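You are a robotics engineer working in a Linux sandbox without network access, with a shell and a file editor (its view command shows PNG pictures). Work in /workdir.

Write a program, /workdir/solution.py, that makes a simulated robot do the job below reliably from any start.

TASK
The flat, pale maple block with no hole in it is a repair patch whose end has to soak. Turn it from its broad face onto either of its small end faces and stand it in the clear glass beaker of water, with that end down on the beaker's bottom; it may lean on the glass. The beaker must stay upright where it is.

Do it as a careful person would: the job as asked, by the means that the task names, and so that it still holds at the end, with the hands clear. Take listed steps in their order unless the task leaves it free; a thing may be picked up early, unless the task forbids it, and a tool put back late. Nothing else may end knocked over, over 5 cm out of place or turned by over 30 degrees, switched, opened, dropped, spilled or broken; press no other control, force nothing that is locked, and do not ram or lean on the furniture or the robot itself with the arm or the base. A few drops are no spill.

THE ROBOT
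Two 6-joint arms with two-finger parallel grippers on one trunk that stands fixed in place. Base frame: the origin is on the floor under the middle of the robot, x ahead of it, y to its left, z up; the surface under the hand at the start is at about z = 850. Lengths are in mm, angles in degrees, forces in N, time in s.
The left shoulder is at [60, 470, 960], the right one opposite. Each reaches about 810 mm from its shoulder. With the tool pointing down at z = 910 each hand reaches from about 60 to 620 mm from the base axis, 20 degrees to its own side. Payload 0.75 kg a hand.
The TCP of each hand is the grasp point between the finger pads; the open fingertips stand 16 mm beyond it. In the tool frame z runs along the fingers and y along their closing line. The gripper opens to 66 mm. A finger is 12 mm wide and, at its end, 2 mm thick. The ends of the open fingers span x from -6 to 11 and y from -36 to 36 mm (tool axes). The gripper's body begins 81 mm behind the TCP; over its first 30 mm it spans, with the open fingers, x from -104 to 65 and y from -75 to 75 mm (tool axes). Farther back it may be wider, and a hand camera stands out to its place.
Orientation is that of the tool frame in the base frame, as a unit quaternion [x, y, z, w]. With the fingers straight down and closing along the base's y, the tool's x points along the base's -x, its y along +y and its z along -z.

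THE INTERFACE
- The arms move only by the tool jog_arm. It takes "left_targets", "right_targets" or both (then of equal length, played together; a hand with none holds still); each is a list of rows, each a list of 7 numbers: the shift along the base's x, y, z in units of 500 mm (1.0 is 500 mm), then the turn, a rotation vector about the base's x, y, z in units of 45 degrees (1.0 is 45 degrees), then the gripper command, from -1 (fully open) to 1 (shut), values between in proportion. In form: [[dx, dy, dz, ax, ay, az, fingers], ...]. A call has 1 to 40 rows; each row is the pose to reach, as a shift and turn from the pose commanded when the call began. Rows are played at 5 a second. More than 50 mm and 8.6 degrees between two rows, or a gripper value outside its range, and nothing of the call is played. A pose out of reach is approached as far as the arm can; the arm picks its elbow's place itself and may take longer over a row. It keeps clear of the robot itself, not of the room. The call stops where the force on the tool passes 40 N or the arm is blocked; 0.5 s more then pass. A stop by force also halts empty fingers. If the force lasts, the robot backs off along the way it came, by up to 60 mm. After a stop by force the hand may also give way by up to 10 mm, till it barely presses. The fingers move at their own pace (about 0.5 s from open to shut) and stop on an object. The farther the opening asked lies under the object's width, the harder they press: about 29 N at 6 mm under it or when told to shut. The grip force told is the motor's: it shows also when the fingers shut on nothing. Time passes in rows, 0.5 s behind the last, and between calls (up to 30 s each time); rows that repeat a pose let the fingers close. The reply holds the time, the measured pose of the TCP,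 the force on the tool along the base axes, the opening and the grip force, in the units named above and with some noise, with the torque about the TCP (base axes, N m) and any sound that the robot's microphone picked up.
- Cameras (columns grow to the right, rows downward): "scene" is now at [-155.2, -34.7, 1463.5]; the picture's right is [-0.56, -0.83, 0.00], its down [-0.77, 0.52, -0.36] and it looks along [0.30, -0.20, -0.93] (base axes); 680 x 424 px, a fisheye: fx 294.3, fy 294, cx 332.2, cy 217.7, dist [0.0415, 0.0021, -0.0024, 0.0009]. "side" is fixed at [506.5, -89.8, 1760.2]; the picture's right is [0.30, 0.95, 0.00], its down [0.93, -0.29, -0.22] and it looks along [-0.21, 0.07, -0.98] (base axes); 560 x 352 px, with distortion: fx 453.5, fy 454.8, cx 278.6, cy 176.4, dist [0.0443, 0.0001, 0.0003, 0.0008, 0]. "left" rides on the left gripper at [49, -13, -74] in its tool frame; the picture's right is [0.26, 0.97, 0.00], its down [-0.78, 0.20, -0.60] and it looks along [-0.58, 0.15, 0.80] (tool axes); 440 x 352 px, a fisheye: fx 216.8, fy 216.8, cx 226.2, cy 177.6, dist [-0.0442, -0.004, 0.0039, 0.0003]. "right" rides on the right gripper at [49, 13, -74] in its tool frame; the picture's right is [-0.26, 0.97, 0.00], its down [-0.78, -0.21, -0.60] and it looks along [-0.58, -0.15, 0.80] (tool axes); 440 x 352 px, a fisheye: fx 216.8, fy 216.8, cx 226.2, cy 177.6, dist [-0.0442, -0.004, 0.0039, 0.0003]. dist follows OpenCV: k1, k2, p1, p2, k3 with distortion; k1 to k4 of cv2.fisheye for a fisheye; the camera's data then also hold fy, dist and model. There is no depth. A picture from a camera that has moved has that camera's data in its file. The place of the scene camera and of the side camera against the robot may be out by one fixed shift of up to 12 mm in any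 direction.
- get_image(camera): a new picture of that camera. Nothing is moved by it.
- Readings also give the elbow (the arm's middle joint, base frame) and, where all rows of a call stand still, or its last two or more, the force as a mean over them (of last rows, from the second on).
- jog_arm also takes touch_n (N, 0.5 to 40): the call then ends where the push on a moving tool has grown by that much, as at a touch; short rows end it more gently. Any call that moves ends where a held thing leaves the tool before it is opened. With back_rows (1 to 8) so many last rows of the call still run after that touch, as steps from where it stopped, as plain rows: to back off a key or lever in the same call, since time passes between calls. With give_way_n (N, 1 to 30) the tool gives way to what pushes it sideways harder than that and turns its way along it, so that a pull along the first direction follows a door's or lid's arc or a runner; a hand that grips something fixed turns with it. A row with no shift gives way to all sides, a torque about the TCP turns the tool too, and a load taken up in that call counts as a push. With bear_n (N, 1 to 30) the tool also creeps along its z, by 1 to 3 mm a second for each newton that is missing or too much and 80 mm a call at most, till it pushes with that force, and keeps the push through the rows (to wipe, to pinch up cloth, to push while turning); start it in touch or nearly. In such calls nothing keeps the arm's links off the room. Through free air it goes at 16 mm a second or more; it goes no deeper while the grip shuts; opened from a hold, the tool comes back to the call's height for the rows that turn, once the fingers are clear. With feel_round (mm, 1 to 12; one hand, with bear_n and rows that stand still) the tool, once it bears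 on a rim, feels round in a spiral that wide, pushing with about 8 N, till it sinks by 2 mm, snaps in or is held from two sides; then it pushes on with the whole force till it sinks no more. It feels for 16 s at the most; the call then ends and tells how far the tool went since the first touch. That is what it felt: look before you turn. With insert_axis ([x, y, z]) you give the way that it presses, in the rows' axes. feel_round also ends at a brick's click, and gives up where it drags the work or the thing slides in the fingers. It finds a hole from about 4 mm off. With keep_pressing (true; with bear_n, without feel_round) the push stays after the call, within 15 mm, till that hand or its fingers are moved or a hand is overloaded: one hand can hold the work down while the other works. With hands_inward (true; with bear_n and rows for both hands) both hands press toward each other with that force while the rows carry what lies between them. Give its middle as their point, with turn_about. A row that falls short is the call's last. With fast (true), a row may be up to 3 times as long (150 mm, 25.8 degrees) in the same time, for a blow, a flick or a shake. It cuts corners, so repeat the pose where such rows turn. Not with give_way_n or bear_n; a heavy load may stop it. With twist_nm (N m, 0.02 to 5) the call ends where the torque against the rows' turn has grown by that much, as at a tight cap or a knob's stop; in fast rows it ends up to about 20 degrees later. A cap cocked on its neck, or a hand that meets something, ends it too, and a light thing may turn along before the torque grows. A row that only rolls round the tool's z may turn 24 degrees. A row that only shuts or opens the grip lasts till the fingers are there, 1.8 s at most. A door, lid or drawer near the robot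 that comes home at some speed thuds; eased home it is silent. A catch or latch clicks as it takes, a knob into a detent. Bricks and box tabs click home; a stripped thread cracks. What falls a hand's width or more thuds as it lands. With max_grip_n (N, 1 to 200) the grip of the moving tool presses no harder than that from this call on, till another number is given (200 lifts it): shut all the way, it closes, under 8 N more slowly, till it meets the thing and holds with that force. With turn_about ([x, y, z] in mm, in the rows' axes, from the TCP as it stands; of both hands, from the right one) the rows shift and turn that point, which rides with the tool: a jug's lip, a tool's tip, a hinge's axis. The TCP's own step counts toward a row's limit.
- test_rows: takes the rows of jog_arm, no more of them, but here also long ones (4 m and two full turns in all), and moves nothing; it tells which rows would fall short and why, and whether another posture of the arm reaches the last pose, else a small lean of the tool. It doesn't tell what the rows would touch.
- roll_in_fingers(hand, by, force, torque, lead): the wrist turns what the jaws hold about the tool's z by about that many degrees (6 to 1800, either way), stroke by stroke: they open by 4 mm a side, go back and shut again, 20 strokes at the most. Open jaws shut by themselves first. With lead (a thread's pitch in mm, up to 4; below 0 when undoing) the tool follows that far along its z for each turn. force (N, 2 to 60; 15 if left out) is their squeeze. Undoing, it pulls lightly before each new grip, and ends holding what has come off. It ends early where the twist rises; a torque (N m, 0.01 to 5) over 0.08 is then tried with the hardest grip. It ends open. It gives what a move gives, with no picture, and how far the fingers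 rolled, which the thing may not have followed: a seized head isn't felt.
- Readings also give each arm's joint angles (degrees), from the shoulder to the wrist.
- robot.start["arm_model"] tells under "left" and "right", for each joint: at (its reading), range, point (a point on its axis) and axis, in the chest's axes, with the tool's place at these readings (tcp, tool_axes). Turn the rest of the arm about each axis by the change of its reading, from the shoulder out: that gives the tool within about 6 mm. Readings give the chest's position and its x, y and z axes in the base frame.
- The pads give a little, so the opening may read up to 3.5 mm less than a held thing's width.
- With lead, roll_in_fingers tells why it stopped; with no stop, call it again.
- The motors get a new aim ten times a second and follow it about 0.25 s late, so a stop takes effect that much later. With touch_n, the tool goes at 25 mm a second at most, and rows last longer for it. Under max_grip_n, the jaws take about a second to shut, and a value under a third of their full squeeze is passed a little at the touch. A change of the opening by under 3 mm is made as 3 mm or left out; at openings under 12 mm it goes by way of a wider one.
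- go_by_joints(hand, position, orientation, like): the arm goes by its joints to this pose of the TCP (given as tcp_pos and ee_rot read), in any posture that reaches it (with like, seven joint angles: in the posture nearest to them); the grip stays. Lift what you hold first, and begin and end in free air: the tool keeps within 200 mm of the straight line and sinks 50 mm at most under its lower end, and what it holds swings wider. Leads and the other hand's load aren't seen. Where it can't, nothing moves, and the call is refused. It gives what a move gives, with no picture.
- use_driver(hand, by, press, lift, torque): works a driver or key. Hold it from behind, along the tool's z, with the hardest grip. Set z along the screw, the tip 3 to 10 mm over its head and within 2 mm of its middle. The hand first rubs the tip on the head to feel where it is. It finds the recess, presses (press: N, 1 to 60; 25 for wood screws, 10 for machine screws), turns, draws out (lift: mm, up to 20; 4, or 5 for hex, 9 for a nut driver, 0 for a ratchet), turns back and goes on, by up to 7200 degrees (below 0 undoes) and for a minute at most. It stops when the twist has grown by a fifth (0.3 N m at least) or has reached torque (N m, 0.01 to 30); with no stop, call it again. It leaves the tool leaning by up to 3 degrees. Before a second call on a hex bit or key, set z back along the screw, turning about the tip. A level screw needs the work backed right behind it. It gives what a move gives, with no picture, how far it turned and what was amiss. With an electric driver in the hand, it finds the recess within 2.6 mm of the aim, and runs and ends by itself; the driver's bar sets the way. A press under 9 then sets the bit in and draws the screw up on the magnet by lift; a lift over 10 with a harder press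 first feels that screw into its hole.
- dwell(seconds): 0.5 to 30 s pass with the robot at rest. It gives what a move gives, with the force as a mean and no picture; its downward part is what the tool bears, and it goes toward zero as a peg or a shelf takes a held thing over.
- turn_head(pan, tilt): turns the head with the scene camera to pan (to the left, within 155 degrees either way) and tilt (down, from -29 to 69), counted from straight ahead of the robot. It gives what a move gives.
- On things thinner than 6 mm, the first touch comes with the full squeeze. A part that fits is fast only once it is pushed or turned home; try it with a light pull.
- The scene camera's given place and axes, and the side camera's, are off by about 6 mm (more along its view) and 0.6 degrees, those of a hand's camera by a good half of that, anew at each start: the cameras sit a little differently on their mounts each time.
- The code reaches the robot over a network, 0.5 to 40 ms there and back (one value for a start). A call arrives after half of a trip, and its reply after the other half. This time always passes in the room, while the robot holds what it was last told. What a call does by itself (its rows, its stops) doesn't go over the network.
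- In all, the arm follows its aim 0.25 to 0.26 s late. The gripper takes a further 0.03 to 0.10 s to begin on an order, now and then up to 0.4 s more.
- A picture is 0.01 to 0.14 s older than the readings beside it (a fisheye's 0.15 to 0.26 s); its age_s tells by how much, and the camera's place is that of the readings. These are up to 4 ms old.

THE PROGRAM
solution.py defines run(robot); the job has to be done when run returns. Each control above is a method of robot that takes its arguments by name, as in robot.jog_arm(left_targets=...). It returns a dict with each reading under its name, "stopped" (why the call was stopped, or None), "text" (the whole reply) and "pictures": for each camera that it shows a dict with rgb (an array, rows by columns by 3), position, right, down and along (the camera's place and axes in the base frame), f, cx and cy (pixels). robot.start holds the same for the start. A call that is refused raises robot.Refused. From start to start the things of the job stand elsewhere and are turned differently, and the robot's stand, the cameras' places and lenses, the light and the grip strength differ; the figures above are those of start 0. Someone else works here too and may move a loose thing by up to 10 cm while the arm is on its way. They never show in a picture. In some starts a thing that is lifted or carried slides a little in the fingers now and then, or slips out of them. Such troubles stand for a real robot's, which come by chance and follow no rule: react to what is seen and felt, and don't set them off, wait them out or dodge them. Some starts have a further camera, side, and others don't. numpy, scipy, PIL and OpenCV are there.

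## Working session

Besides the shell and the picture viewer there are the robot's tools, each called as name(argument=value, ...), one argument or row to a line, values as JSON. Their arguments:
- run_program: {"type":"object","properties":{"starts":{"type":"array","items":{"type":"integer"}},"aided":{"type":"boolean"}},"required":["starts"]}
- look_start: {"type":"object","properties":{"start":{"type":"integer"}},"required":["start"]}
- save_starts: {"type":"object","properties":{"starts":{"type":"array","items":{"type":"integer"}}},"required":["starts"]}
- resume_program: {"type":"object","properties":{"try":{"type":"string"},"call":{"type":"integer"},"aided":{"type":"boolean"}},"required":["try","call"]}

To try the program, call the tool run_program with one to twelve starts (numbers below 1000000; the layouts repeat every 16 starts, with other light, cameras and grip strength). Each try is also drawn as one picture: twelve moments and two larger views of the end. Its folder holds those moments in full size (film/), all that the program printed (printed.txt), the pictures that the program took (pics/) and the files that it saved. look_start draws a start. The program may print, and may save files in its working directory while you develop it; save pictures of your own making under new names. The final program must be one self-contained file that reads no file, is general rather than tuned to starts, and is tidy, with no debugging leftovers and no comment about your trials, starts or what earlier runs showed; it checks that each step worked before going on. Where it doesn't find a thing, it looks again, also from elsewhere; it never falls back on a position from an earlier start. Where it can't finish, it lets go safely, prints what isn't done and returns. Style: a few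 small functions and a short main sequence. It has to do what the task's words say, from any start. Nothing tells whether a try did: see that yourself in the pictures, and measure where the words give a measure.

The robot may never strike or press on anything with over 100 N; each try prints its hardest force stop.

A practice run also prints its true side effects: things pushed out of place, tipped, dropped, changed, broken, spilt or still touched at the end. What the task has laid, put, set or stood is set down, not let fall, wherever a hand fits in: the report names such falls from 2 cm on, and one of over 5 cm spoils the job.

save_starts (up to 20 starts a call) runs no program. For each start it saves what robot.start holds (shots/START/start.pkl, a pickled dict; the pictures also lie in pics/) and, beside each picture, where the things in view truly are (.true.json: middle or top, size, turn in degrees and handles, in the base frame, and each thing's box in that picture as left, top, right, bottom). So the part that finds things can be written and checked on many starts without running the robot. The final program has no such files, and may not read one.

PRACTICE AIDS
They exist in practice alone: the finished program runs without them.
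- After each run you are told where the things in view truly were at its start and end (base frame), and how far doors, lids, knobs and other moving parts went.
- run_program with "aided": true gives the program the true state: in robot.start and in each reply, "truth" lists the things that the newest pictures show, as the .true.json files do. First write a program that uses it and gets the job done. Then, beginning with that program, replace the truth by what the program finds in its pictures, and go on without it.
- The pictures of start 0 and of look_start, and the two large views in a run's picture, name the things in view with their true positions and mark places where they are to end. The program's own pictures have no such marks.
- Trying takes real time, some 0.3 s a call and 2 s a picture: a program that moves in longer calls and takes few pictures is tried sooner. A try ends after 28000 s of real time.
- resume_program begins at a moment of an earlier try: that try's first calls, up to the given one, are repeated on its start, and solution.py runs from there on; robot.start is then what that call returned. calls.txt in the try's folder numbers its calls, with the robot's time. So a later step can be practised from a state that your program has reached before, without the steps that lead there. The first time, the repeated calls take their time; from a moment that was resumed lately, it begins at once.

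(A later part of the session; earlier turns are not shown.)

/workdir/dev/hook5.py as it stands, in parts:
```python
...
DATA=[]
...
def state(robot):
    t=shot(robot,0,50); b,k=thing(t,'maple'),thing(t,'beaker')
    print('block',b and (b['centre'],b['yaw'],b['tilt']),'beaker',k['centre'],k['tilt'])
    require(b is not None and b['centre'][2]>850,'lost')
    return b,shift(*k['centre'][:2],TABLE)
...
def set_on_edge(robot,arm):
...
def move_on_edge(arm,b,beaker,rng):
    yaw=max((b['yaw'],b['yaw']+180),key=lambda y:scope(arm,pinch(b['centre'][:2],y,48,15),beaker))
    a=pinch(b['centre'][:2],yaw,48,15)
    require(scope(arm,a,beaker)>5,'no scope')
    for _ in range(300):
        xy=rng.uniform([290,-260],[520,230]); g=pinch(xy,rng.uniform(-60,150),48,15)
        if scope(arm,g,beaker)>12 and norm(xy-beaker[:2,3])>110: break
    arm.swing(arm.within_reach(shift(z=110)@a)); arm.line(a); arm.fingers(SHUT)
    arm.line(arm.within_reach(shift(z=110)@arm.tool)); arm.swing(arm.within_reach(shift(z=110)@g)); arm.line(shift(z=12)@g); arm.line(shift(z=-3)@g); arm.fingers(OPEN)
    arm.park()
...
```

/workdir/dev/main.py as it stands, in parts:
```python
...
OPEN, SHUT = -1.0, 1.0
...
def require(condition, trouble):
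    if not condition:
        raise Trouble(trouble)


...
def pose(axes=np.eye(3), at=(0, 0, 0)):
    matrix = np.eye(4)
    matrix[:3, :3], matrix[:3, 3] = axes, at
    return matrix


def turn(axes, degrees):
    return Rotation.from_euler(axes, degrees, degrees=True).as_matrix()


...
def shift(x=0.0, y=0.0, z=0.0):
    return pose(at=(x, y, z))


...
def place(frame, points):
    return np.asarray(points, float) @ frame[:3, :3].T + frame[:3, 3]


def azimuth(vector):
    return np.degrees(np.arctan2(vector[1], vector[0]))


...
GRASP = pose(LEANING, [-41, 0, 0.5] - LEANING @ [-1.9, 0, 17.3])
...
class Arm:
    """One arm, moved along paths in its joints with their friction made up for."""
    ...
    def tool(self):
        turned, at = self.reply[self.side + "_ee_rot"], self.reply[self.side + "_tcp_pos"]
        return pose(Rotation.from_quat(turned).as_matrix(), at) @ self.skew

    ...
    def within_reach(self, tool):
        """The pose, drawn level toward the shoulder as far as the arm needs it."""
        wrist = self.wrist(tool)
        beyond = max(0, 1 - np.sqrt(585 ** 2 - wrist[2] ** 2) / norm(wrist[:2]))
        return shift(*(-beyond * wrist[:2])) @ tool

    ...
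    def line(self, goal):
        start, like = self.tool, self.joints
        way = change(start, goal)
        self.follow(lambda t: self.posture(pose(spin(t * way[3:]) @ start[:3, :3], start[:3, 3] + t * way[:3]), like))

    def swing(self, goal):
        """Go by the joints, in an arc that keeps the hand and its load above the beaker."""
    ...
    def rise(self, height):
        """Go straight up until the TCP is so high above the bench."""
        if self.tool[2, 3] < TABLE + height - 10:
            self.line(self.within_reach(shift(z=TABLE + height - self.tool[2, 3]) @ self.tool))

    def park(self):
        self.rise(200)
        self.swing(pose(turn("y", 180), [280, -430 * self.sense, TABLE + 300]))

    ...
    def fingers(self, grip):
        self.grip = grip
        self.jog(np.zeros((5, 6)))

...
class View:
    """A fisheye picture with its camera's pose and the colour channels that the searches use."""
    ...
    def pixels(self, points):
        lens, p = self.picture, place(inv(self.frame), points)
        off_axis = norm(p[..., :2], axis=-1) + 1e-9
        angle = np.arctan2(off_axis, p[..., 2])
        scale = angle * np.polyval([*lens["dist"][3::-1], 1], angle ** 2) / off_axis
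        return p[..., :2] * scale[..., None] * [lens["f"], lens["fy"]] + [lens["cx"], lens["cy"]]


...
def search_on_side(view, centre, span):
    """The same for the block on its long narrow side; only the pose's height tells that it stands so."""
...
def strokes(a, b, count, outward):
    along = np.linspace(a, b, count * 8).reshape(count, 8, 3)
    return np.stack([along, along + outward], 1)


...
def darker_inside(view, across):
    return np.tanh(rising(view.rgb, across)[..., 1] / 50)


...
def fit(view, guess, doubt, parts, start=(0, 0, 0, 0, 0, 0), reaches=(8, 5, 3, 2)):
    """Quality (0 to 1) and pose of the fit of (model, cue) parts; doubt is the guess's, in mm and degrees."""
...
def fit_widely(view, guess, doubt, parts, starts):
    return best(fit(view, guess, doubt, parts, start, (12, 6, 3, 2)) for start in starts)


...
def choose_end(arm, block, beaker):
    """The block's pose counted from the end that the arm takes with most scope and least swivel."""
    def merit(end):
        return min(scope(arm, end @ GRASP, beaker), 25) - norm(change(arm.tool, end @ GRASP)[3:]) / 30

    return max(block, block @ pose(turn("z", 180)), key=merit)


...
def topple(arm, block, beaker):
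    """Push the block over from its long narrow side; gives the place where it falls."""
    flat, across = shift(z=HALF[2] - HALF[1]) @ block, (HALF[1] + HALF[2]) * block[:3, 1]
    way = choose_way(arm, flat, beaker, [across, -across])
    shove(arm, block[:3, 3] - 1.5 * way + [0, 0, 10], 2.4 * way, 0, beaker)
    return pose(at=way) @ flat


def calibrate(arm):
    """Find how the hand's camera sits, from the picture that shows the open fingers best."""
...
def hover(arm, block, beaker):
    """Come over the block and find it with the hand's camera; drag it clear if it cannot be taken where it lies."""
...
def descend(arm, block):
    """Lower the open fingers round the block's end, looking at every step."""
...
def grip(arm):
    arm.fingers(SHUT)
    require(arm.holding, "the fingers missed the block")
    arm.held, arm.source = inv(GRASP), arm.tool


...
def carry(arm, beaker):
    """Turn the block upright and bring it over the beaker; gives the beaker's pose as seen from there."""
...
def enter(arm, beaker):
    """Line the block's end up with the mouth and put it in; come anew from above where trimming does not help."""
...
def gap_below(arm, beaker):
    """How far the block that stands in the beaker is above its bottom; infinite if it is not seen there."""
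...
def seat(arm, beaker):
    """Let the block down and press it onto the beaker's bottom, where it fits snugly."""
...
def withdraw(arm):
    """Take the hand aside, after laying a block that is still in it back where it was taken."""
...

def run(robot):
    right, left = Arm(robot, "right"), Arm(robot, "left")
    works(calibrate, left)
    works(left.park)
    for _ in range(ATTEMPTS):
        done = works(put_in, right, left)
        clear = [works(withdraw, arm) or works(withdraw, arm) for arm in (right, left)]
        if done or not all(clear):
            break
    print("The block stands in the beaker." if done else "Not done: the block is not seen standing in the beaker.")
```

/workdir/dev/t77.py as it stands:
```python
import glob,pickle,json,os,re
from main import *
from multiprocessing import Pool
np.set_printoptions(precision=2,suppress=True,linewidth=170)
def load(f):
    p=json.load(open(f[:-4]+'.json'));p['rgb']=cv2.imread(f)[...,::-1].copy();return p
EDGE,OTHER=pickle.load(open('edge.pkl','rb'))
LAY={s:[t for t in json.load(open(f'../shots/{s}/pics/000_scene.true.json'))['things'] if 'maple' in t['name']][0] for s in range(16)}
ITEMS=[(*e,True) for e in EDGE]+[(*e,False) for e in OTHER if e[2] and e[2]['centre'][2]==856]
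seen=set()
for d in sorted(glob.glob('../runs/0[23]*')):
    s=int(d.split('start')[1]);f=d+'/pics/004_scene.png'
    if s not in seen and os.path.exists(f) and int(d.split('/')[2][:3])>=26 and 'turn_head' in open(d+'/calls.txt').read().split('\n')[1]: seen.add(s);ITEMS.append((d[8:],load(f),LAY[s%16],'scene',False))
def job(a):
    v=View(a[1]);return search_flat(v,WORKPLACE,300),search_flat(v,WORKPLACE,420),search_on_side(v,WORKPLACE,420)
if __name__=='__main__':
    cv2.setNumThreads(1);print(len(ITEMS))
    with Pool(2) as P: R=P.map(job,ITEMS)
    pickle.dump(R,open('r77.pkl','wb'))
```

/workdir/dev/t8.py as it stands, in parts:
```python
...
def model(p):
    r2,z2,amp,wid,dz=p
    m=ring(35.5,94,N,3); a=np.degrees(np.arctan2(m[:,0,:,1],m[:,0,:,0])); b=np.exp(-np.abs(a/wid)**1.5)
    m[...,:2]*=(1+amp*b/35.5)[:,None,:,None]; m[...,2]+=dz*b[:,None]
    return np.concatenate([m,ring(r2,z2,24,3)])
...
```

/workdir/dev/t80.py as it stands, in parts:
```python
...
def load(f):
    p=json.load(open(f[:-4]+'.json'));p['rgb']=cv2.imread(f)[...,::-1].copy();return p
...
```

View /workdir/v/gap.png

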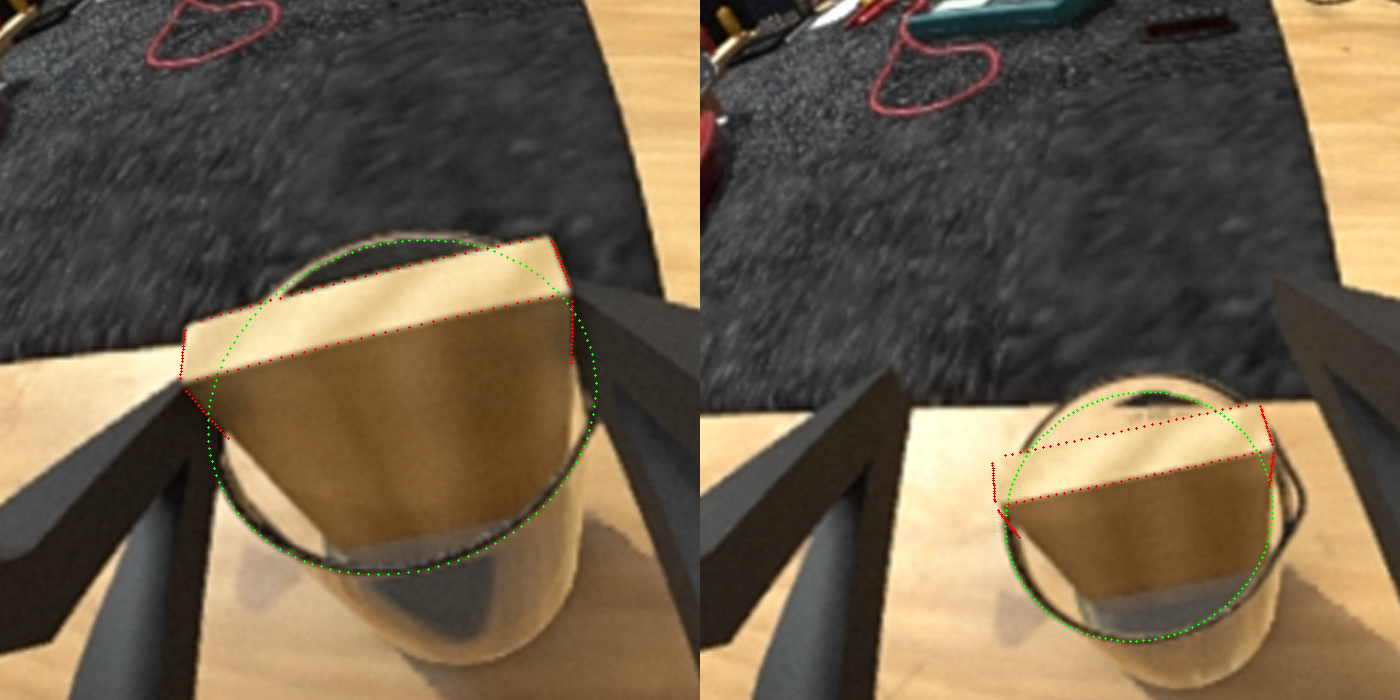

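```bash
cd /workdir/dev && python3 - <<'E'
h=open('hook5.py').read()
h=h[:h.index('def run(robot)')]
open('hook8.py','w').write(h+'''
def close(robot,arm,xy,yaw,beaker,rng,tag):
    b=pose(turn('z',yaw+rng.uniform(-5,5)),[*(np.array(xy[:2])+rng.uniform(-15,15,2)),880])
    end=choose_end(arm,b,beaker)
    arm.swing(arm.within_reach(end@shift(x=-40,z=140)@GRASP))
    if arm.mount is None: calibrate(arm)
    r=robot.get_image(camera=arm.side);v=View(r['pictures'][arm.side])
    DATA.append((v.picture,r['truth'],tag,arm.tool@arm.mount,end))
def run(robot):
    rng=np.random.default_rng(int(abs(robot.start['right_tcp_pos'][0]*1000+robot.start['right_tcp_pos'][1]*10)))
    arms=[Arm(robot,'right'),Arm(robot,'left')]; arm=arms[0]
    try:
        for a in arms: calibrate(a); a.park()
        b,beaker=state(robot)
        close(robot,arm,b['centre'],b['yaw'],beaker,rng,'flat')
        close(robot,arm,beaker[:3,3]+[20,0,0],rng.choice([0,90]),beaker,rng,'beaker'); arm.park()
        b,beaker=set_on_edge(robot,arm)
        for n in range(4):
            close(robot,arm,b['centre'],b['yaw'],beaker,rng,'side')
            if n==3: break
            try: move_on_edge(arm,b,beaker,rng)
            except Trouble as e: print('  ',e); withdraw(arm)
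            b,beaker=state(robot)
            require(abs(b['centre'][2]-880)<2,'fell')
        block=topple(arm,pose(turn('z',b['yaw']),b['centre']),beaker)
        descend(arm,hover(arm,block,beaker));grip(arm);beaker=seat(arm,enter(arm,carry(arm,beaker)));arm.fingers(OPEN)
        for h in (22,23,25):
            arm.line(arm.within_reach(shift(z=h)@arm.tool));print('gap',round(gap_below(arm,beaker),1))
        arm.rise(200)
        for yaw in (0,90): close(robot,arm,beaker[:3,3]+[20,0,0],yaw,beaker,rng,'inside')
        arm.park()
    except Trouble as e: print(e)
    except Exception: print(traceback.format_exc()[-700:])
    pickle.dump(DATA,open('data.pkl','wb'))
''')
E
sed -i 's/rng.uniform(\[290,-260\],\[520,230\])/rng.uniform([345,-330],[520,230])/' hook8.py
cat main.py hook8.py > ../solution.py; python3 -m py_compile ../solution.py && echo ok
```

```text
ok
```

run_program(
  starts=[334,335,336,337,338,339,340,341,342,343,344,347],
  aided=true,
)

```text
start 334: the program ran to its end; ended at 392 s after 150 calls; force stops 0; side effects: none; picture: runs/047_start334/film.png
truly, at the start (base frame, mm): maple repair patch middle [370.0, -193.0, 856.0], turned 166.0 degrees; lab beaker middle [382.0, 64.0, 897.0], turned 19.0 degrees
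truly, at the end (base frame, mm): maple repair patch middle [384.0, 63.0, 909.0], turned 22.0 degrees; lab beaker middle [382.0, 63.0, 897.0], turned 20.0 degrees
block ([370.0, -193.0, 856.0], 166.0, 0) beaker [382.0, 64.0, 897.0] 0
block ([370.0, -193.0, 856.0], 166.0, 0) beaker [382.0, 64.0, 897.0] 0
block ([439.0, -208.0, 905.0], 83.0, 90) beaker [382.0, 64.0, 897.0] 0
ease 26.596415540940754
block ([441.0, -209.0, 880.0], -2.0, 90) beaker [382.0, 64.0, 897.0] 0
block ([385.0, -145.0, 880.0], -21.0, 90) beaker [382.0, 64.0, 897.0] 0
block ([432.0, -142.0, 880.0], 60.0, 90) beaker [382.0, 64.0, 897.0] 0
block ([427.0, -89.0, 880.0], -56.0, 90) beaker [382.0, 64.0, 897.0] 0
gap 3.5
gap 1.0
gap 1.1

start 335: the program ran to its end; ended at 140 s after 54 calls; force stops 0; side effects: none; picture: runs/047_start335/film.png
truly, at the start (base frame, mm): maple repair patch middle [266.0, -105.0, 856.0], turned -105.0 degrees; lab beaker middle [372.0, 132.0, 897.0], turned -122.0 degrees
truly, at the end (base frame, mm): maple repair patch middle [419.0, -254.0, 905.0], turned 165.0 degrees; lab beaker middle [372.0, 132.0, 897.0], turned -122.0 degrees
block ([266.0, -105.0, 856.0], -105.0, 0) beaker [372.0, 132.0, 897.0] 0
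block ([266.0, -105.0, 856.0], -105.0, 0) beaker [372.0, 132.0, 897.0] 0
block ([411.0, -209.0, 905.0], 165.0, 90) beaker [372.0, 132.0, 897.0] 0
ease 32.08663404856446
block ([419.0, -254.0, 905.0], 165.0, 90) beaker [372.0, 132.0, 897.0] 0
on end

start 336: the program ran to its end; ended at 419 s after 164 calls; force stops 0; side effects: none; picture: runs/047_start336/film.png
truly, at the start (base frame, mm): maple repair patch middle [368.0, -114.0, 856.0], turned -30.0 degrees; lab beaker middle [530.0, -28.0, 897.0], turned 76.0 degrees
truly, at the end (base frame, mm): maple repair patch middle [530.0, -27.0, 909.0], turned -177.0 degrees; lab beaker middle [530.0, -29.0, 897.0], turned 73.0 degrees
block ([368.0, -114.0, 856.0], -30.0, 0) beaker [530.0, -28.0, 897.0] 0
block ([368.0, -114.0, 856.0], -30.0, 0) beaker [530.0, -28.0, 897.0] 0
   the block has moved
block ([404.0, -45.0, 856.0], -23.0, 0) beaker [530.0, -28.0, 897.0] 0
block ([434.0, -212.0, 905.0], -96.0, 90) beaker [530.0, -28.0, 897.0] 0
ease 27.95348546467939
block ([435.0, -210.0, 880.0], 175.0, 90) beaker [530.0, -28.0, 897.0] 0
block ([370.0, -270.0, 880.0], 178.0, 90) beaker [530.0, -28.0, 897.0] 0
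block ([461.0, -146.0, 880.0], -139.0, 90) beaker [530.0, -28.0, 897.0] 0
block ([417.0, -290.0, 880.0], -31.0, 90) beaker [530.0, -28.0, 897.0] 0
gap -1.2
gap -0.5
gap 4.4

start 337: the program ran to its end; ended at 417 s after 156 calls; force stops 0; side effects: none; picture: runs/047_start337/film.png
truly, at the start (base frame, mm): maple repair patch middle [395.0, -110.0, 856.0], turned 84.0 degrees; lab beaker middle [376.0, 80.0, 897.0], turned 74.0 degrees
truly, at the end (base frame, mm): maple repair patch middle [374.0, 80.0, 909.0], turned 12.0 degrees; lab beaker middle [373.0, 78.0, 897.0], turned 80.0 degrees
truly, parts that move: soldering station power key slides from 0 (shut) to 2 (open) mm: -0 at the start, -0 to -0 on the way, -0 at the end; soldering heat dial turns from -120 (shut) to 120 (open) degrees: -0 at the start, -0 to -0 on the way, -0 at the end
block ([395.0, -110.0, 856.0], 84.0, 0) beaker [376.0, 80.0, 897.0] 0
block ([395.0, -110.0, 856.0], 84.0, 0) beaker [376.0, 80.0, 897.0] 0
block ([430.0, -195.0, 905.0], -103.0, 90) beaker [376.0, 80.0, 897.0] 0
ease 27.196043979769946
block ([459.0, -213.0, 880.0], -103.0, 90) beaker [376.0, 80.0, 897.0] 0
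block ([397.0, -81.0, 880.0], -108.0, 90) beaker [376.0, 80.0, 897.0] 0
block ([511.0, -274.0, 880.0], -42.0, 90) beaker [376.0, 80.0, 897.0] 0
block ([424.0, -138.0, 880.0], -23.0, 90) beaker [376.0, 80.0, 897.0] 0
gap -3.0
gap -1.2
gap -0.0

start 338: the program ran to its end; ended at 392 s after 166 calls; force stops 0; side effects: none; picture: runs/047_start338/film.png
truly, at the start (base frame, mm): maple repair patch middle [323.0, -94.0, 856.0], turned 178.0 degrees; lab beaker middle [425.0, 91.0, 897.0], turned 70.0 degrees
truly, at the end (base frame, mm): maple repair patch middle [435.0, -314.0, 856.0], turned 129.0 degrees; lab beaker middle [425.0, 91.0, 897.0], turned 70.0 degrees; cored solder wire middle [776.0, -199.0, 851.0], turned -87.0 degrees; tip tinner tin middle [820.0, -410.0, 855.0], turned -90.0 degrees; soldering block middle [810.0, -490.0, 862.0], turned -90.0 degrees; soldering iron cradle middle [835.0, -248.0, 873.0], turned -90.0 degrees; soldering iron middle [835.0, -228.0, 889.0], turned -90.0 degrees; flux pen middle [878.0, -430.0, 856.0], turned -86.0 degrees
block ([323.0, -94.0, 856.0], 178.0, 0) beaker [425.0, 91.0, 897.0] 0
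block ([323.0, -94.0, 856.0], 178.0, 0) beaker [425.0, 91.0, 897.0] 0
   the block has moved
block ([294.0, -184.0, 856.0], 172.0, 0) beaker [425.0, 91.0, 897.0] 0
   stopped in row 7 (right hand): the held thing left the tool; the commanded pose is now the measured one
block ([290.0, -180.0, 856.0], 170.0, 0) beaker [425.0, 91.0, 897.0] 0
   stopped in row 6 (right hand): the held thing left the tool; the commanded pose is now the measured one
block ([289.0, -179.0, 856.0], 171.0, 0) beaker [425.0, 91.0, 897.0] 0
block ([427.0, -207.0, 905.0], -92.0, 90) beaker [425.0, 91.0, 897.0] 0
ease 28.863089858300015
block ([425.0, -209.0, 880.0], -4.0, 90) beaker [425.0, 91.0, 897.0] 0
block ([429.0, -257.0, 880.0], -33.0, 90) beaker [425.0, 91.0, 897.0] 0
block ([372.0, -217.0, 880.0], 35.0, 90) beaker [425.0, 91.0, 897.0] 0
block ([458.0, -291.0, 880.0], 129.0, 90) beaker [425.0, 91.0, 897.0] 0
stopped in row 7 (right hand): the held thing left the tool; the commanded pose is now the measured one

start 339: the program ran to its end; ended at 413 s after 159 calls; force stops 0; side effects: none; picture: runs/047_start339/film.png
truly, at the start (base frame, mm): maple repair patch middle [414.0, -118.0, 856.0], turned -42.0 degrees; lab beaker middle [446.0, 165.0, 897.0], turned -77.0 degrees
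truly, at the end (base frame, mm): maple repair patch middle [442.0, 163.0, 909.0], turned -136.0 degrees; lab beaker middle [443.0, 167.0, 897.0], turned -69.0 degrees
block ([414.0, -118.0, 856.0], -42.0, 0) beaker [446.0, 165.0, 897.0] 0
block ([414.0, -118.0, 856.0], -42.0, 0) beaker [446.0, 165.0, 897.0] 0
block ([428.0, -213.0, 905.0], -97.0, 90) beaker [446.0, 165.0, 897.0] 0
ease 29.091057941613286
block ([429.0, -207.0, 880.0], 173.0, 90) beaker [446.0, 165.0, 897.0] 0
block ([374.0, -266.0, 880.0], -94.0, 90) beaker [446.0, 165.0, 897.0] 0
block ([477.0, -228.0, 880.0], 136.0, 90) beaker [446.0, 165.0, 897.0] 0
block ([422.0, -169.0, 880.0], -84.0, 90) beaker [446.0, 165.0, 897.0] 0
gap -1.0
gap 0.2
gap 1.1

start 340: the program ran to its end; ended at 425 s after 157 calls; force stops 0; side effects: none; picture: runs/047_start340/film.png
truly, at the start (base frame, mm): maple repair patch middle [433.0, -62.0, 856.0], turned -157.0 degrees; lab beaker middle [308.0, 73.0, 897.0], turned 177.0 degrees
truly, at the end (base frame, mm): maple repair patch middle [307.0, 72.0, 909.0], turned -175.0 degrees; lab beaker middle [307.0, 72.0, 897.0], turned 178.0 degrees
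block ([433.0, -62.0, 856.0], -157.0, 0) beaker [308.0, 73.0, 897.0] 0
block ([433.0, -62.0, 856.0], -157.0, 0) beaker [308.0, 73.0, 897.0] 0
block ([429.0, -215.0, 905.0], 83.0, 90) beaker [308.0, 73.0, 897.0] 0
ease 29.04773208036569
block ([435.0, -211.0, 880.0], -7.0, 90) beaker [308.0, 73.0, 897.0] 0
block ([388.0, -279.0, 880.0], 141.0, 90) beaker [308.0, 73.0, 897.0] 0
block ([381.0, -219.0, 880.0], -37.0, 90) beaker [308.0, 73.0, 897.0] 0
block ([382.0, -117.0, 880.0], 78.0, 90) beaker [308.0, 73.0, 897.0] 0
gap -1.5
gap 2.4
gap -1.4

start 341: the program ran to its end; ended at 376 s after 150 calls; force stops 0; side effects: none; picture: runs/047_start341/film.png
truly, at the start (base frame, mm): maple repair patch middle [384.0, -139.0, 856.0], turned 120.0 degrees; lab beaker middle [450.0, 106.0, 897.0], turned -141.0 degrees
truly, at the end (base frame, mm): maple repair patch middle [449.0, 106.0, 909.0], turned 25.0 degrees; lab beaker middle [452.0, 108.0, 897.0], turned -145.0 degrees
block ([384.0, -139.0, 856.0], 120.0, 0) beaker [450.0, 106.0, 897.0] 0
block ([384.0, -139.0, 856.0], 120.0, 0) beaker [450.0, 106.0, 897.0] 0
block ([430.0, -209.0, 905.0], 175.0, 90) beaker [450.0, 106.0, 897.0] 0
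ease 28.46844888957014
block ([431.0, -208.0, 880.0], -7.0, 90) beaker [450.0, 106.0, 897.0] 0
block ([489.0, -290.0, 880.0], 20.0, 90) beaker [450.0, 106.0, 897.0] 0
block ([348.0, -218.0, 880.0], 69.0, 90) beaker [450.0, 106.0, 897.0] 0
block ([444.0, -213.0, 880.0], 56.0, 90) beaker [450.0, 106.0, 897.0] 0
gap 1.6
gap 1.0
gap 0.6

start 342: the program ran to its end; ended at 392 s after 152 calls; force stops 0; side effects: none; picture: runs/047_start342/film.png
truly, at the start (base frame, mm): maple repair patch middle [530.0, -62.0, 856.0], turned 30.0 degrees; lab beaker middle [349.0, -8.0, 897.0], turned 21.0 degrees
truly, at the end (base frame, mm): maple repair patch middle [351.0, -7.0, 909.0], turned 39.0 degrees; lab beaker middle [349.0, -7.0, 897.0], turned 22.0 degrees
block ([530.0, -62.0, 856.0], 30.0, 0) beaker [349.0, -8.0, 897.0] 0
block ([530.0, -62.0, 856.0], 30.0, 0) beaker [349.0, -8.0, 897.0] 0
block ([446.0, -211.0, 905.0], 0.0, 90) beaker [349.0, -8.0, 897.0] 0
ease 25.371818317245477
block ([446.0, -209.0, 880.0], -178.0, 90) beaker [349.0, -8.0, 897.0] 0
block ([416.0, -123.0, 880.0], -24.0, 90) beaker [349.0, -8.0, 897.0] 0
block ([454.0, -285.0, 880.0], -147.0, 90) beaker [349.0, -8.0, 897.0] 0
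block ([444.0, -303.0, 880.0], -165.0, 90) beaker [349.0, -8.0, 897.0] 0
gap -0.7
gap -1.4
gap -0.3

start 343: the program ran to its end; ended at 406 s after 177 calls; force stops 0; side effects: none; picture: runs/047_start343/film.png
truly, at the start (base frame, mm): maple repair patch middle [511.0, -171.0, 856.0], turned -135.0 degrees; lab beaker middle [328.0, 22.0, 897.0], turned 136.0 degrees
truly, at the end (base frame, mm): maple repair patch middle [324.0, 22.0, 909.0], turned -70.0 degrees; lab beaker middle [326.0, 20.0, 897.0], turned 139.0 degrees
block ([511.0, -171.0, 856.0], -135.0, 0) beaker [328.0, 22.0, 897.0] 0
block ([511.0, -171.0, 856.0], -135.0, 0) beaker [328.0, 22.0, 897.0] 0
   the block has moved
block ([446.0, -128.0, 856.0], -133.0, 0) beaker [328.0, 22.0, 897.0] 0
block ([419.0, -212.0, 905.0], 178.0, 90) beaker [328.0, 22.0, 897.0] 0
ease 31.561112495927276
block ([436.0, -239.0, 880.0], 73.0, 90) beaker [328.0, 22.0, 897.0] 0
block ([462.0, -267.0, 880.0], 13.0, 90) beaker [328.0, 22.0, 897.0] 0
block ([417.0, -225.0, 880.0], 17.0, 90) beaker [328.0, 22.0, 897.0] 0
block ([427.0, -296.0, 880.0], 39.0, 90) beaker [328.0, 22.0, 897.0] 0
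gap 0.0
gap -0.8
gap -0.1

start 344: the program ran to its end; ended at 373 s after 150 calls; force stops 0; side effects: none; picture: runs/047_start344/film.png
truly, at the start (base frame, mm): maple repair patch middle [386.0, -119.0, 856.0], turned 28.0 degrees; lab beaker middle [423.0, 125.0, 897.0], turned -125.0 degrees
truly, at the end (base frame, mm): maple repair patch middle [421.0, 123.0, 909.0], turned -100.0 degrees; lab beaker middle [422.0, 127.0, 897.0], turned -123.0 degrees
block ([386.0, -119.0, 856.0], 28.0, 0) beaker [423.0, 125.0, 897.0] 0
block ([386.0, -119.0, 856.0], 28.0, 0) beaker [423.0, 125.0, 897.0] 0
block ([433.0, -217.0, 905.0], -120.0, 90) beaker [423.0, 125.0, 897.0] 0
ease 28.4741191481872
block ([440.0, -209.0, 880.0], 172.0, 90) beaker [423.0, 125.0, 897.0] 0
block ([456.0, -237.0, 880.0], -100.0, 90) beaker [423.0, 125.0, 897.0] 0
   stopped in row 8 (right hand): the held thing left the tool; the commanded pose is now the measured one
block ([452.0, -247.0, 880.0], -110.0, 90) beaker [423.0, 125.0, 897.0] 0
block ([421.0, -216.0, 880.0], -131.0, 90) beaker [423.0, 125.0, 897.0] 0
gap -1.1
gap -1.5
gap -0.7

start 347: the program ran to its end; ended at 383 s after 150 calls; force stops 0; side effects: none; picture: runs/047_start347/film.png
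truly, at the start (base frame, mm): maple repair patch middle [291.0, -203.0, 856.0], turned -55.0 degrees; lab beaker middle [391.0, 49.0, 897.0], turned 92.0 degrees
truly, at the end (base frame, mm): maple repair patch middle [387.0, 48.0, 909.0], turned 101.0 degrees; lab beaker middle [387.0, 47.0, 897.0], turned 92.0 degrees
block ([291.0, -203.0, 856.0], -55.0, 0) beaker [391.0, 49.0, 897.0] 0
block ([291.0, -203.0, 856.0], -55.0, 0) beaker [391.0, 49.0, 897.0] 0
block ([428.0, -212.0, 905.0], 85.0, 90) beaker [391.0, 49.0, 897.0] 0
ease 29.02511306801135
block ([419.0, -205.0, 880.0], 175.0, 90) beaker [391.0, 49.0, 897.0] 0
block ([431.0, -55.0, 880.0], -122.0, 90) beaker [391.0, 49.0, 897.0] 0
   stopped in row 9 (right hand): the held thing left the tool; the commanded pose is now the measured one
block ([430.0, -54.0, 880.0], -126.0, 90) beaker [391.0, 49.0, 897.0] 0
block ([488.0, -81.0, 880.0], 170.0, 90) beaker [391.0, 49.0, 897.0] 0
gap -1.0
gap -0.7
gap 2.3
```

```bash
cd /workdir/dev && cat > t82.py <<'E'
import glob,pickle
from main import *
np.set_printoptions(precision=2,suppress=True,linewidth=170)
D=[]
for f in sorted(glob.glob('../runs/047_*/data.pkl')):
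    D+=[(f.split('/')[2][-3:],*d) for d in pickle.load(open(f,'rb')) if len(d)==5]
SIDE=np.concatenate([strokes([-52,6*s,30],[52,6*s,30],6,[0,s,0]) for s in (-1,1)]+[strokes([-55,6*s,-27],[-55,6*s,27],3,[0,s,0]) for s in (-1,1)]+[strokes([55*s,-5,30],[55*s,5,30],2,[s,0,0]) for s in (-1,1)]+[strokes([-55,-5,-30],[-55,5,-30],2,[-1,0,0])])
def draw(v,F,model,im,sc,col):
    for p in v.pixels(place(F,model[:,0].reshape(-1,3)))[::2]: cv2.circle(im,tuple(int((x+0.5)*sc) for x in p),0,col,-1)
if __name__=='__main__':
  T=[];Q={}
  for n,pic,t,tag,frame,end in D:
    v=View(pic);v.frame=frame
    s,g=search_on_side(v,end[:3,3],50);g=g@pose(turn('z',180*(g[:3,0]@end[:3,0]<0)))
    q0,b=fit(v,g,[10,10,10,2,2,4],[(SIDE,any_edge)])
    q,b=fit_widely(v,g,[10,10,10,2,2,4],[(SIDE,any_edge)],[(x,y,0,0,0,0) for x in (-8,0,8) for y in (-3,3)])
    tr=[x for x in t if 'maple' in x['name']]
    e=((b[:3,3]-tr[0]['centre'])@b[:3,:3],(azimuth(b[:3,0])-tr[0]['yaw']+90)%180-90) if tr and tag=='side' else ''
    print(n,tag,round(s,2),round(q0,2),round(q,2),e);Q.setdefault(tag,[]).append((s,q0,q))
    im=pic['rgb'][...,::-1].copy();draw(v,b,SIDE,im,1,(0,0,255));c=v.pixels(end[None,:3,3])[0]
    im=cv2.getRectSubPix(im,(160,160),tuple(map(float,c.round())));cv2.putText(im,f'{s:.2f} {q:.2f}',(2,12),0,0.45,(0,255,0),1);T.append((tag!='side',q if tag=='side' else -q,im))
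  for k,x in Q.items(): print(k,np.percentile(x,[0,10,50,90,100],axis=0).T)
  T=[t[2] for t in sorted(T,key=lambda t:t[:2])][:56]
  cv2.imwrite('../v/close.png',np.vstack([np.hstack(T[i:i+8]) for i in range(0,56,8)]))
E
python3 t82.py
```

```text
334 flat 0.12 0.45 0.47 
334 beaker 0.26 0.27 0.3 
334 side 0.81 0.8 0.8 (array([7.91, 6.64, 4.1 ]), np.float64(0.25254951555417904))
334 side 0.78 0.76 0.76 (array([ 4.1 , 10.12,  1.19]), np.float64(1.134327717078179))
334 side 0.61 0.63 0.7 (array([  7.38,  -6.22, -10.58]), np.float64(-1.65180787234452))
334 side 0.57 0.82 0.82 (array([ -0.37,  -4.74, -11.95]), np.float64(-1.575418501126535))
334 inside 0.36 0.48 0.53 
334 inside 0.59 0.4 0.45 
335 flat 0.06 0.34 0.38 
335 beaker 0.25 0.32 0.39 
336 flat 0.47 0.52 0.59 
336 beaker 0.21 0.33 0.36 
336 side 0.7 0.73 0.74 (array([-0.53, -0.45,  0.87]), np.float64(-0.24621090555683622))
336 side 0.79 0.76 0.76 (array([-5.22,  2.74,  8.88]), np.float64(0.3728648411624249))
336 side 0.4 0.74 0.74 (array([ 1.31, -1.95, -2.96]), np.float64(0.5640463219831418))
336 side 0.72 0.78 0.78 (array([3.25, 1.21, 1.23]), np.float64(0.6656213521213061))
336 inside 0.53 0.44 0.46 
336 inside 0.5 0.46 0.52 
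337 flat 0.09 0.35 0.35 
337 beaker 0.21 0.47 0.65 
337 side 0.52 0.66 0.7 (array([10.49,  1.72,  8.23]), np.float64(-2.549213367158359))
337 side 0.69 0.71 0.69 (array([5.31, 5.49, 5.77]), np.float64(-2.5422884502416423))
337 side 0.58 0.69 0.69 (array([-10.86,  -8.43, -12.65]), np.float64(-1.0132686067955348))
337 side 0.75 0.73 0.74 (array([ -3.23, -11.31, -20.26]), np.float64(-0.91089485896687))
337 inside 0.44 0.3 0.38 
337 inside 0.32 0.38 0.45 
338 flat 0.13 0.38 0.48 
338 beaker 0.38 0.37 0.4 
338 side 0.78 0.83 0.83 (array([-4.83,  7.27, -4.25]), np.float64(-0.6874887657760098))
338 side 0.74 0.74 0.74 (array([-7.91,  3.25, -5.02]), np.float64(-0.1589099947809558))
338 side 0.75 0.73 0.73 (array([5.03, 7.15, 1.08]), np.float64(-0.3153188542786154))
338 side 0.63 0.77 0.77 (array([-7.61,  1.76, -6.08]), np.float64(-0.9147065739789468))
339 flat 0.24 0.38 0.45 
339 beaker 0.3 0.24 0.39 
339 side 0.6 0.73 0.73 (array([  3.57, -10.83,  -4.92]), np.float64(0.8313179302139133))
339 side 0.67 0.84 0.84 (array([ 1.67,  5.78, -0.63]), np.float64(1.763758909646583))
339 side 0.3 0.75 0.75 (array([ 7.15, -7.79, -3.06]), np.float64(1.0125262533714192))
339 side 0.68 0.76 0.76 (array([ 0.16,  5.84, -2.73]), np.float64(2.3017532278557837))
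339 inside 0.58 0.46 0.56 
339 inside 0.48 0.37 0.49 
340 flat 0.09 0.38 0.41 
340 beaker 0.32 0.36 0.63 
340 side 0.64 0.72 0.72 (array([ 1.88, -9.43, -2.65]), np.float64(1.2033139240333952))
340 side 0.61 0.75 0.75 (array([ 6.43, -7.23, -0.19]), np.float64(0.6452855367452344))
340 side 0.69 0.81 0.81 (array([ 8.53, -8.17, -1.13]), np.float64(0.2922683614121553))
340 side 0.72 0.78 0.78 (array([-4.26,  3.81, -3.63]), np.float64(1.689113535124676))
340 inside 0.69 0.47 0.57 
340 inside 0.62 0.43 0.43 
341 flat 0.14 0.44 0.45 
341 beaker 0.19 0.28 0.29 
341 side 0.79 0.8 0.8 (array([ 1.63,  4.18, -0.48]), np.float64(2.003109798983786))
341 side 0.77 0.78 0.78 (array([2.95, 0.63, 0.07]), np.float64(1.7348787420203564))
341 side 0.75 0.74 0.74 (array([ 2.16, -3.5 , -2.04]), np.float64(-0.4639351789149373))
341 side 0.69 0.76 0.78 (array([ 4.51, -2.78, -4.35]), np.float64(0.29805125761652107))
341 inside 0.21 0.29 0.34 
341 inside 0.46 0.5 0.65 
342 flat 0.11 0.38 0.52 
342 beaker 0.26 0.4 0.42 
342 side 0.73 0.73 0.79 (array([ 5.08, -0.48,  2.85]), np.float64(-6.414515142676464))
342 side 0.91 0.86 0.97 (array([-7.26, -0.56, -7.83]), np.float64(-6.599129455177263))
342 side 0.81 0.86 0.87 (array([ 1.12, -6.55, -1.67]), np.float64(-6.988627462812474))
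342 side 0.82 0.85 0.85 (array([ 3.5 , -3.3 ,  0.57]), np.float64(-7.236047773653013))
342 inside 0.64 0.43 0.61 
342 inside 0.58 0.51 0.51 
343 flat 0.1 0.37 0.37 
343 beaker 0.22 0.25 0.31 
343 side 0.39 0.27 0.38 (array([-37.01,   5.61,  -6.52]), np.float64(3.887007817599482))
343 side 0.5 0.76 0.76 (array([ 0.96, -8.34, -5.17]), np.float64(1.86154043344132))
343 side 0.46 0.77 0.78 (array([ 2.49, -8.98, -5.84]), np.float64(2.658757610281981))
343 side 0.51 0.8 0.81 (array([ -7.43,  -2.76, -10.97]), np.float64(2.6374715088702914))
343 inside 0.39 0.52 0.6 
343 inside 0.56 0.56 0.65 
344 flat 0.21 0.35 0.37 
344 beaker 0.19 0.42 0.46 
344 side 0.64 0.77 0.77 (array([  7.98, -11.65,   4.93]), np.float64(2.233131544642305))
344 side 0.4 0.8 0.8 (array([ -5.95,   4.72, -10.56]), np.float64(3.1846958297800256))
344 side 0.48 0.82 0.82 (array([ -6.  ,   3.55, -11.59]), np.float64(3.692944568113944))
344 side 0.4 0.54 0.8 (array([ -6.16,  -3.49, -13.07]), np.float64(3.040512533090464))
344 inside 0.17 0.41 0.61 
344 inside 0.65 0.35 0.45 
347 flat 0.05 0.25 0.23 
347 beaker 0.42 0.38 0.41 
347 side 0.6 0.75 0.75 (array([-0.32, -7.19, -6.75]), np.float64(-0.01982302237126987))
347 side 0.31 0.83 0.83 (array([-4.72, -0.1 , -4.46]), np.float64(-0.5004240669044862))
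347 side 0.35 0.82 0.82 (array([-3.77,  0.06, -5.4 ]), np.float64(0.5283496187446417))
347 side 0.6 0.69 0.69 (array([-5.32, -7.23, -0.99]), np.float64(0.22569963177483032))
347 inside 0.29 0.32 0.41 
347 inside 0.49 0.36 0.51 
flat [[0.05 0.07 0.12 0.24 0.47]
 [0.25 0.34 0.38 0.45 0.52]
 [0.23 0.35 0.43 0.51 0.59]]
beaker [[0.19 0.19 0.25 0.37 0.42]
 [0.24 0.25 0.34 0.42 0.47]
 [0.29 0.3  0.4  0.61 0.65]]
side [[0.3  0.4  0.65 0.79 0.91]
 [0.27 0.69 0.76 0.83 0.86]
 [0.38 0.7  0.77 0.83 0.97]]
inside [[0.17 0.28 0.5  0.64 0.69]
 [0.29 0.32 0.43 0.51 0.56]
 [0.34 0.41 0.51 0.62 0.65]]
```

View /workdir/v/close.png

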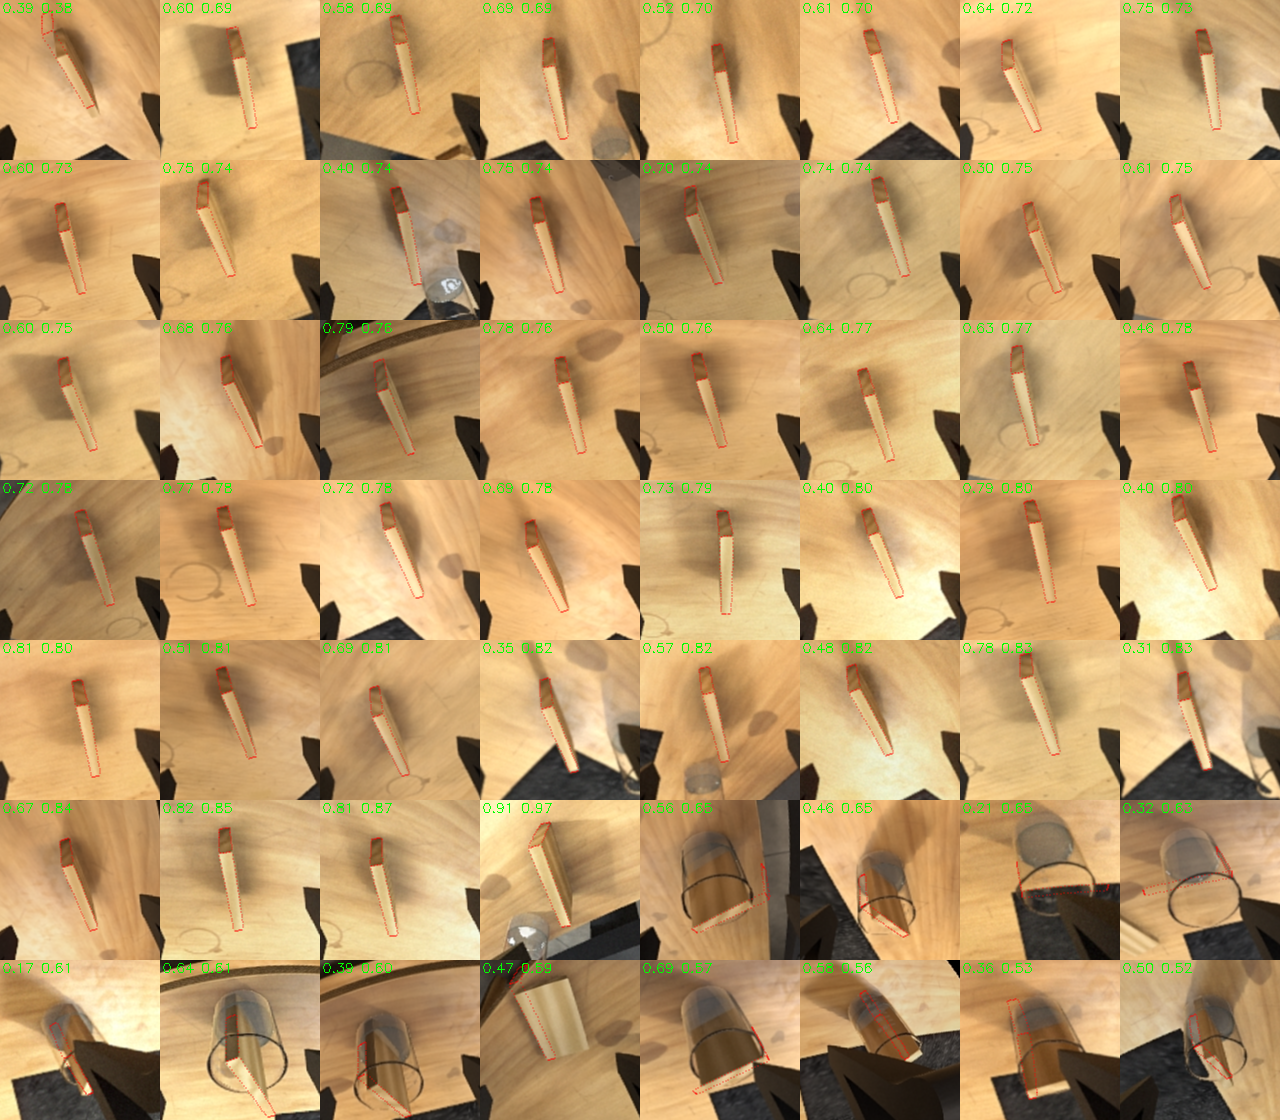

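```bash
cd /workdir/dev && cat > t83.py <<'E'
from t82 import *
TOP=np.concatenate([strokes([-52,6*s,30],[52,6*s,30],6,[0,s,0]) for s in (-1,1)]+[strokes([55*s,-5,30],[55*s,5,30],2,[s,0,0]) for s in (-1,1)])
END=np.concatenate([strokes([-55,6*s,-27],[-55,6*s,27],3,[0,s,0]) for s in (-1,1)]+[strokes([-55,-5,-30],[-55,5,-30],2,[-1,0,0])])
END2=END[:6]
def brighter_inside(view,across): return -darker_inside(view,across)
V={'any':[(SIDE,any_edge)],'any/dark':[(TOP,any_edge),(END,darker_inside)],'pale/dark':[(TOP,paler_inside),(END,darker_inside)],'pale/any':[(TOP,paler_inside),(END,any_edge)],'pale':[(TOP,paler_inside)],'bright/dark':[(TOP,brighter_inside),(END,darker_inside)]}
Q={}
for n,pic,t,tag,frame,end in D:
    v=View(pic);v.frame=frame
    s,g=search_on_side(v,end[:3,3],50);g=g@pose(turn('z',180*(g[:3,0]@end[:3,0]<0)))
    for k,parts in V.items(): Q.setdefault((k,tag=='side'),[]).append(fit(v,g,[10,10,10,2,2,4],parts,reaches=(12,6,3,2))[0])
for k in V: print(k,np.sort(Q[k,True])[:8],np.sort(Q[k,False])[::-1][:6])
from t77 import ITEMS
R=pickle.load(open('r77.pkl','rb'))
M=np.array([(r[1][0],r[2][0]) for i,r in zip(ITEMS,R) if not i[4]]);print(np.sort(M[:,0])[:10],np.sort(M[:,0]-M[:,1])[:10])
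E
python3 t83.py
```

```text
any [0.29 0.59 0.63 0.65 0.65 0.66 0.69 0.7 ] [0.58 0.58 0.57 0.54 0.53 0.52]
any/dark [0.33 0.49 0.49 0.5  0.51 0.54 0.55 0.56] [0.57 0.53 0.43 0.43 0.41 0.4 ]
pale/dark [0.28 0.45 0.46 0.47 0.5  0.51 0.51 0.51] [0.46 0.43 0.42 0.41 0.4  0.39]
pale/any [0.33 0.54 0.58 0.61 0.63 0.63 0.63 0.64] [0.6  0.53 0.52 0.52 0.5  0.48]
pale [0.42 0.44 0.5  0.51 0.53 0.54 0.57 0.58] [0.59 0.57 0.56 0.55 0.5  0.5 ]
bright/dark [0.18 0.31 0.33 0.35 0.35 0.35 0.37 0.38] [0.39 0.39 0.38 0.38 0.36 0.33]
[0.75 0.76 0.77 0.77 0.78 0.8  0.8  0.8  0.8  0.8 ] [0.13 0.29 0.32 0.32 0.34 0.36 0.36 0.36 0.37 0.38]
```

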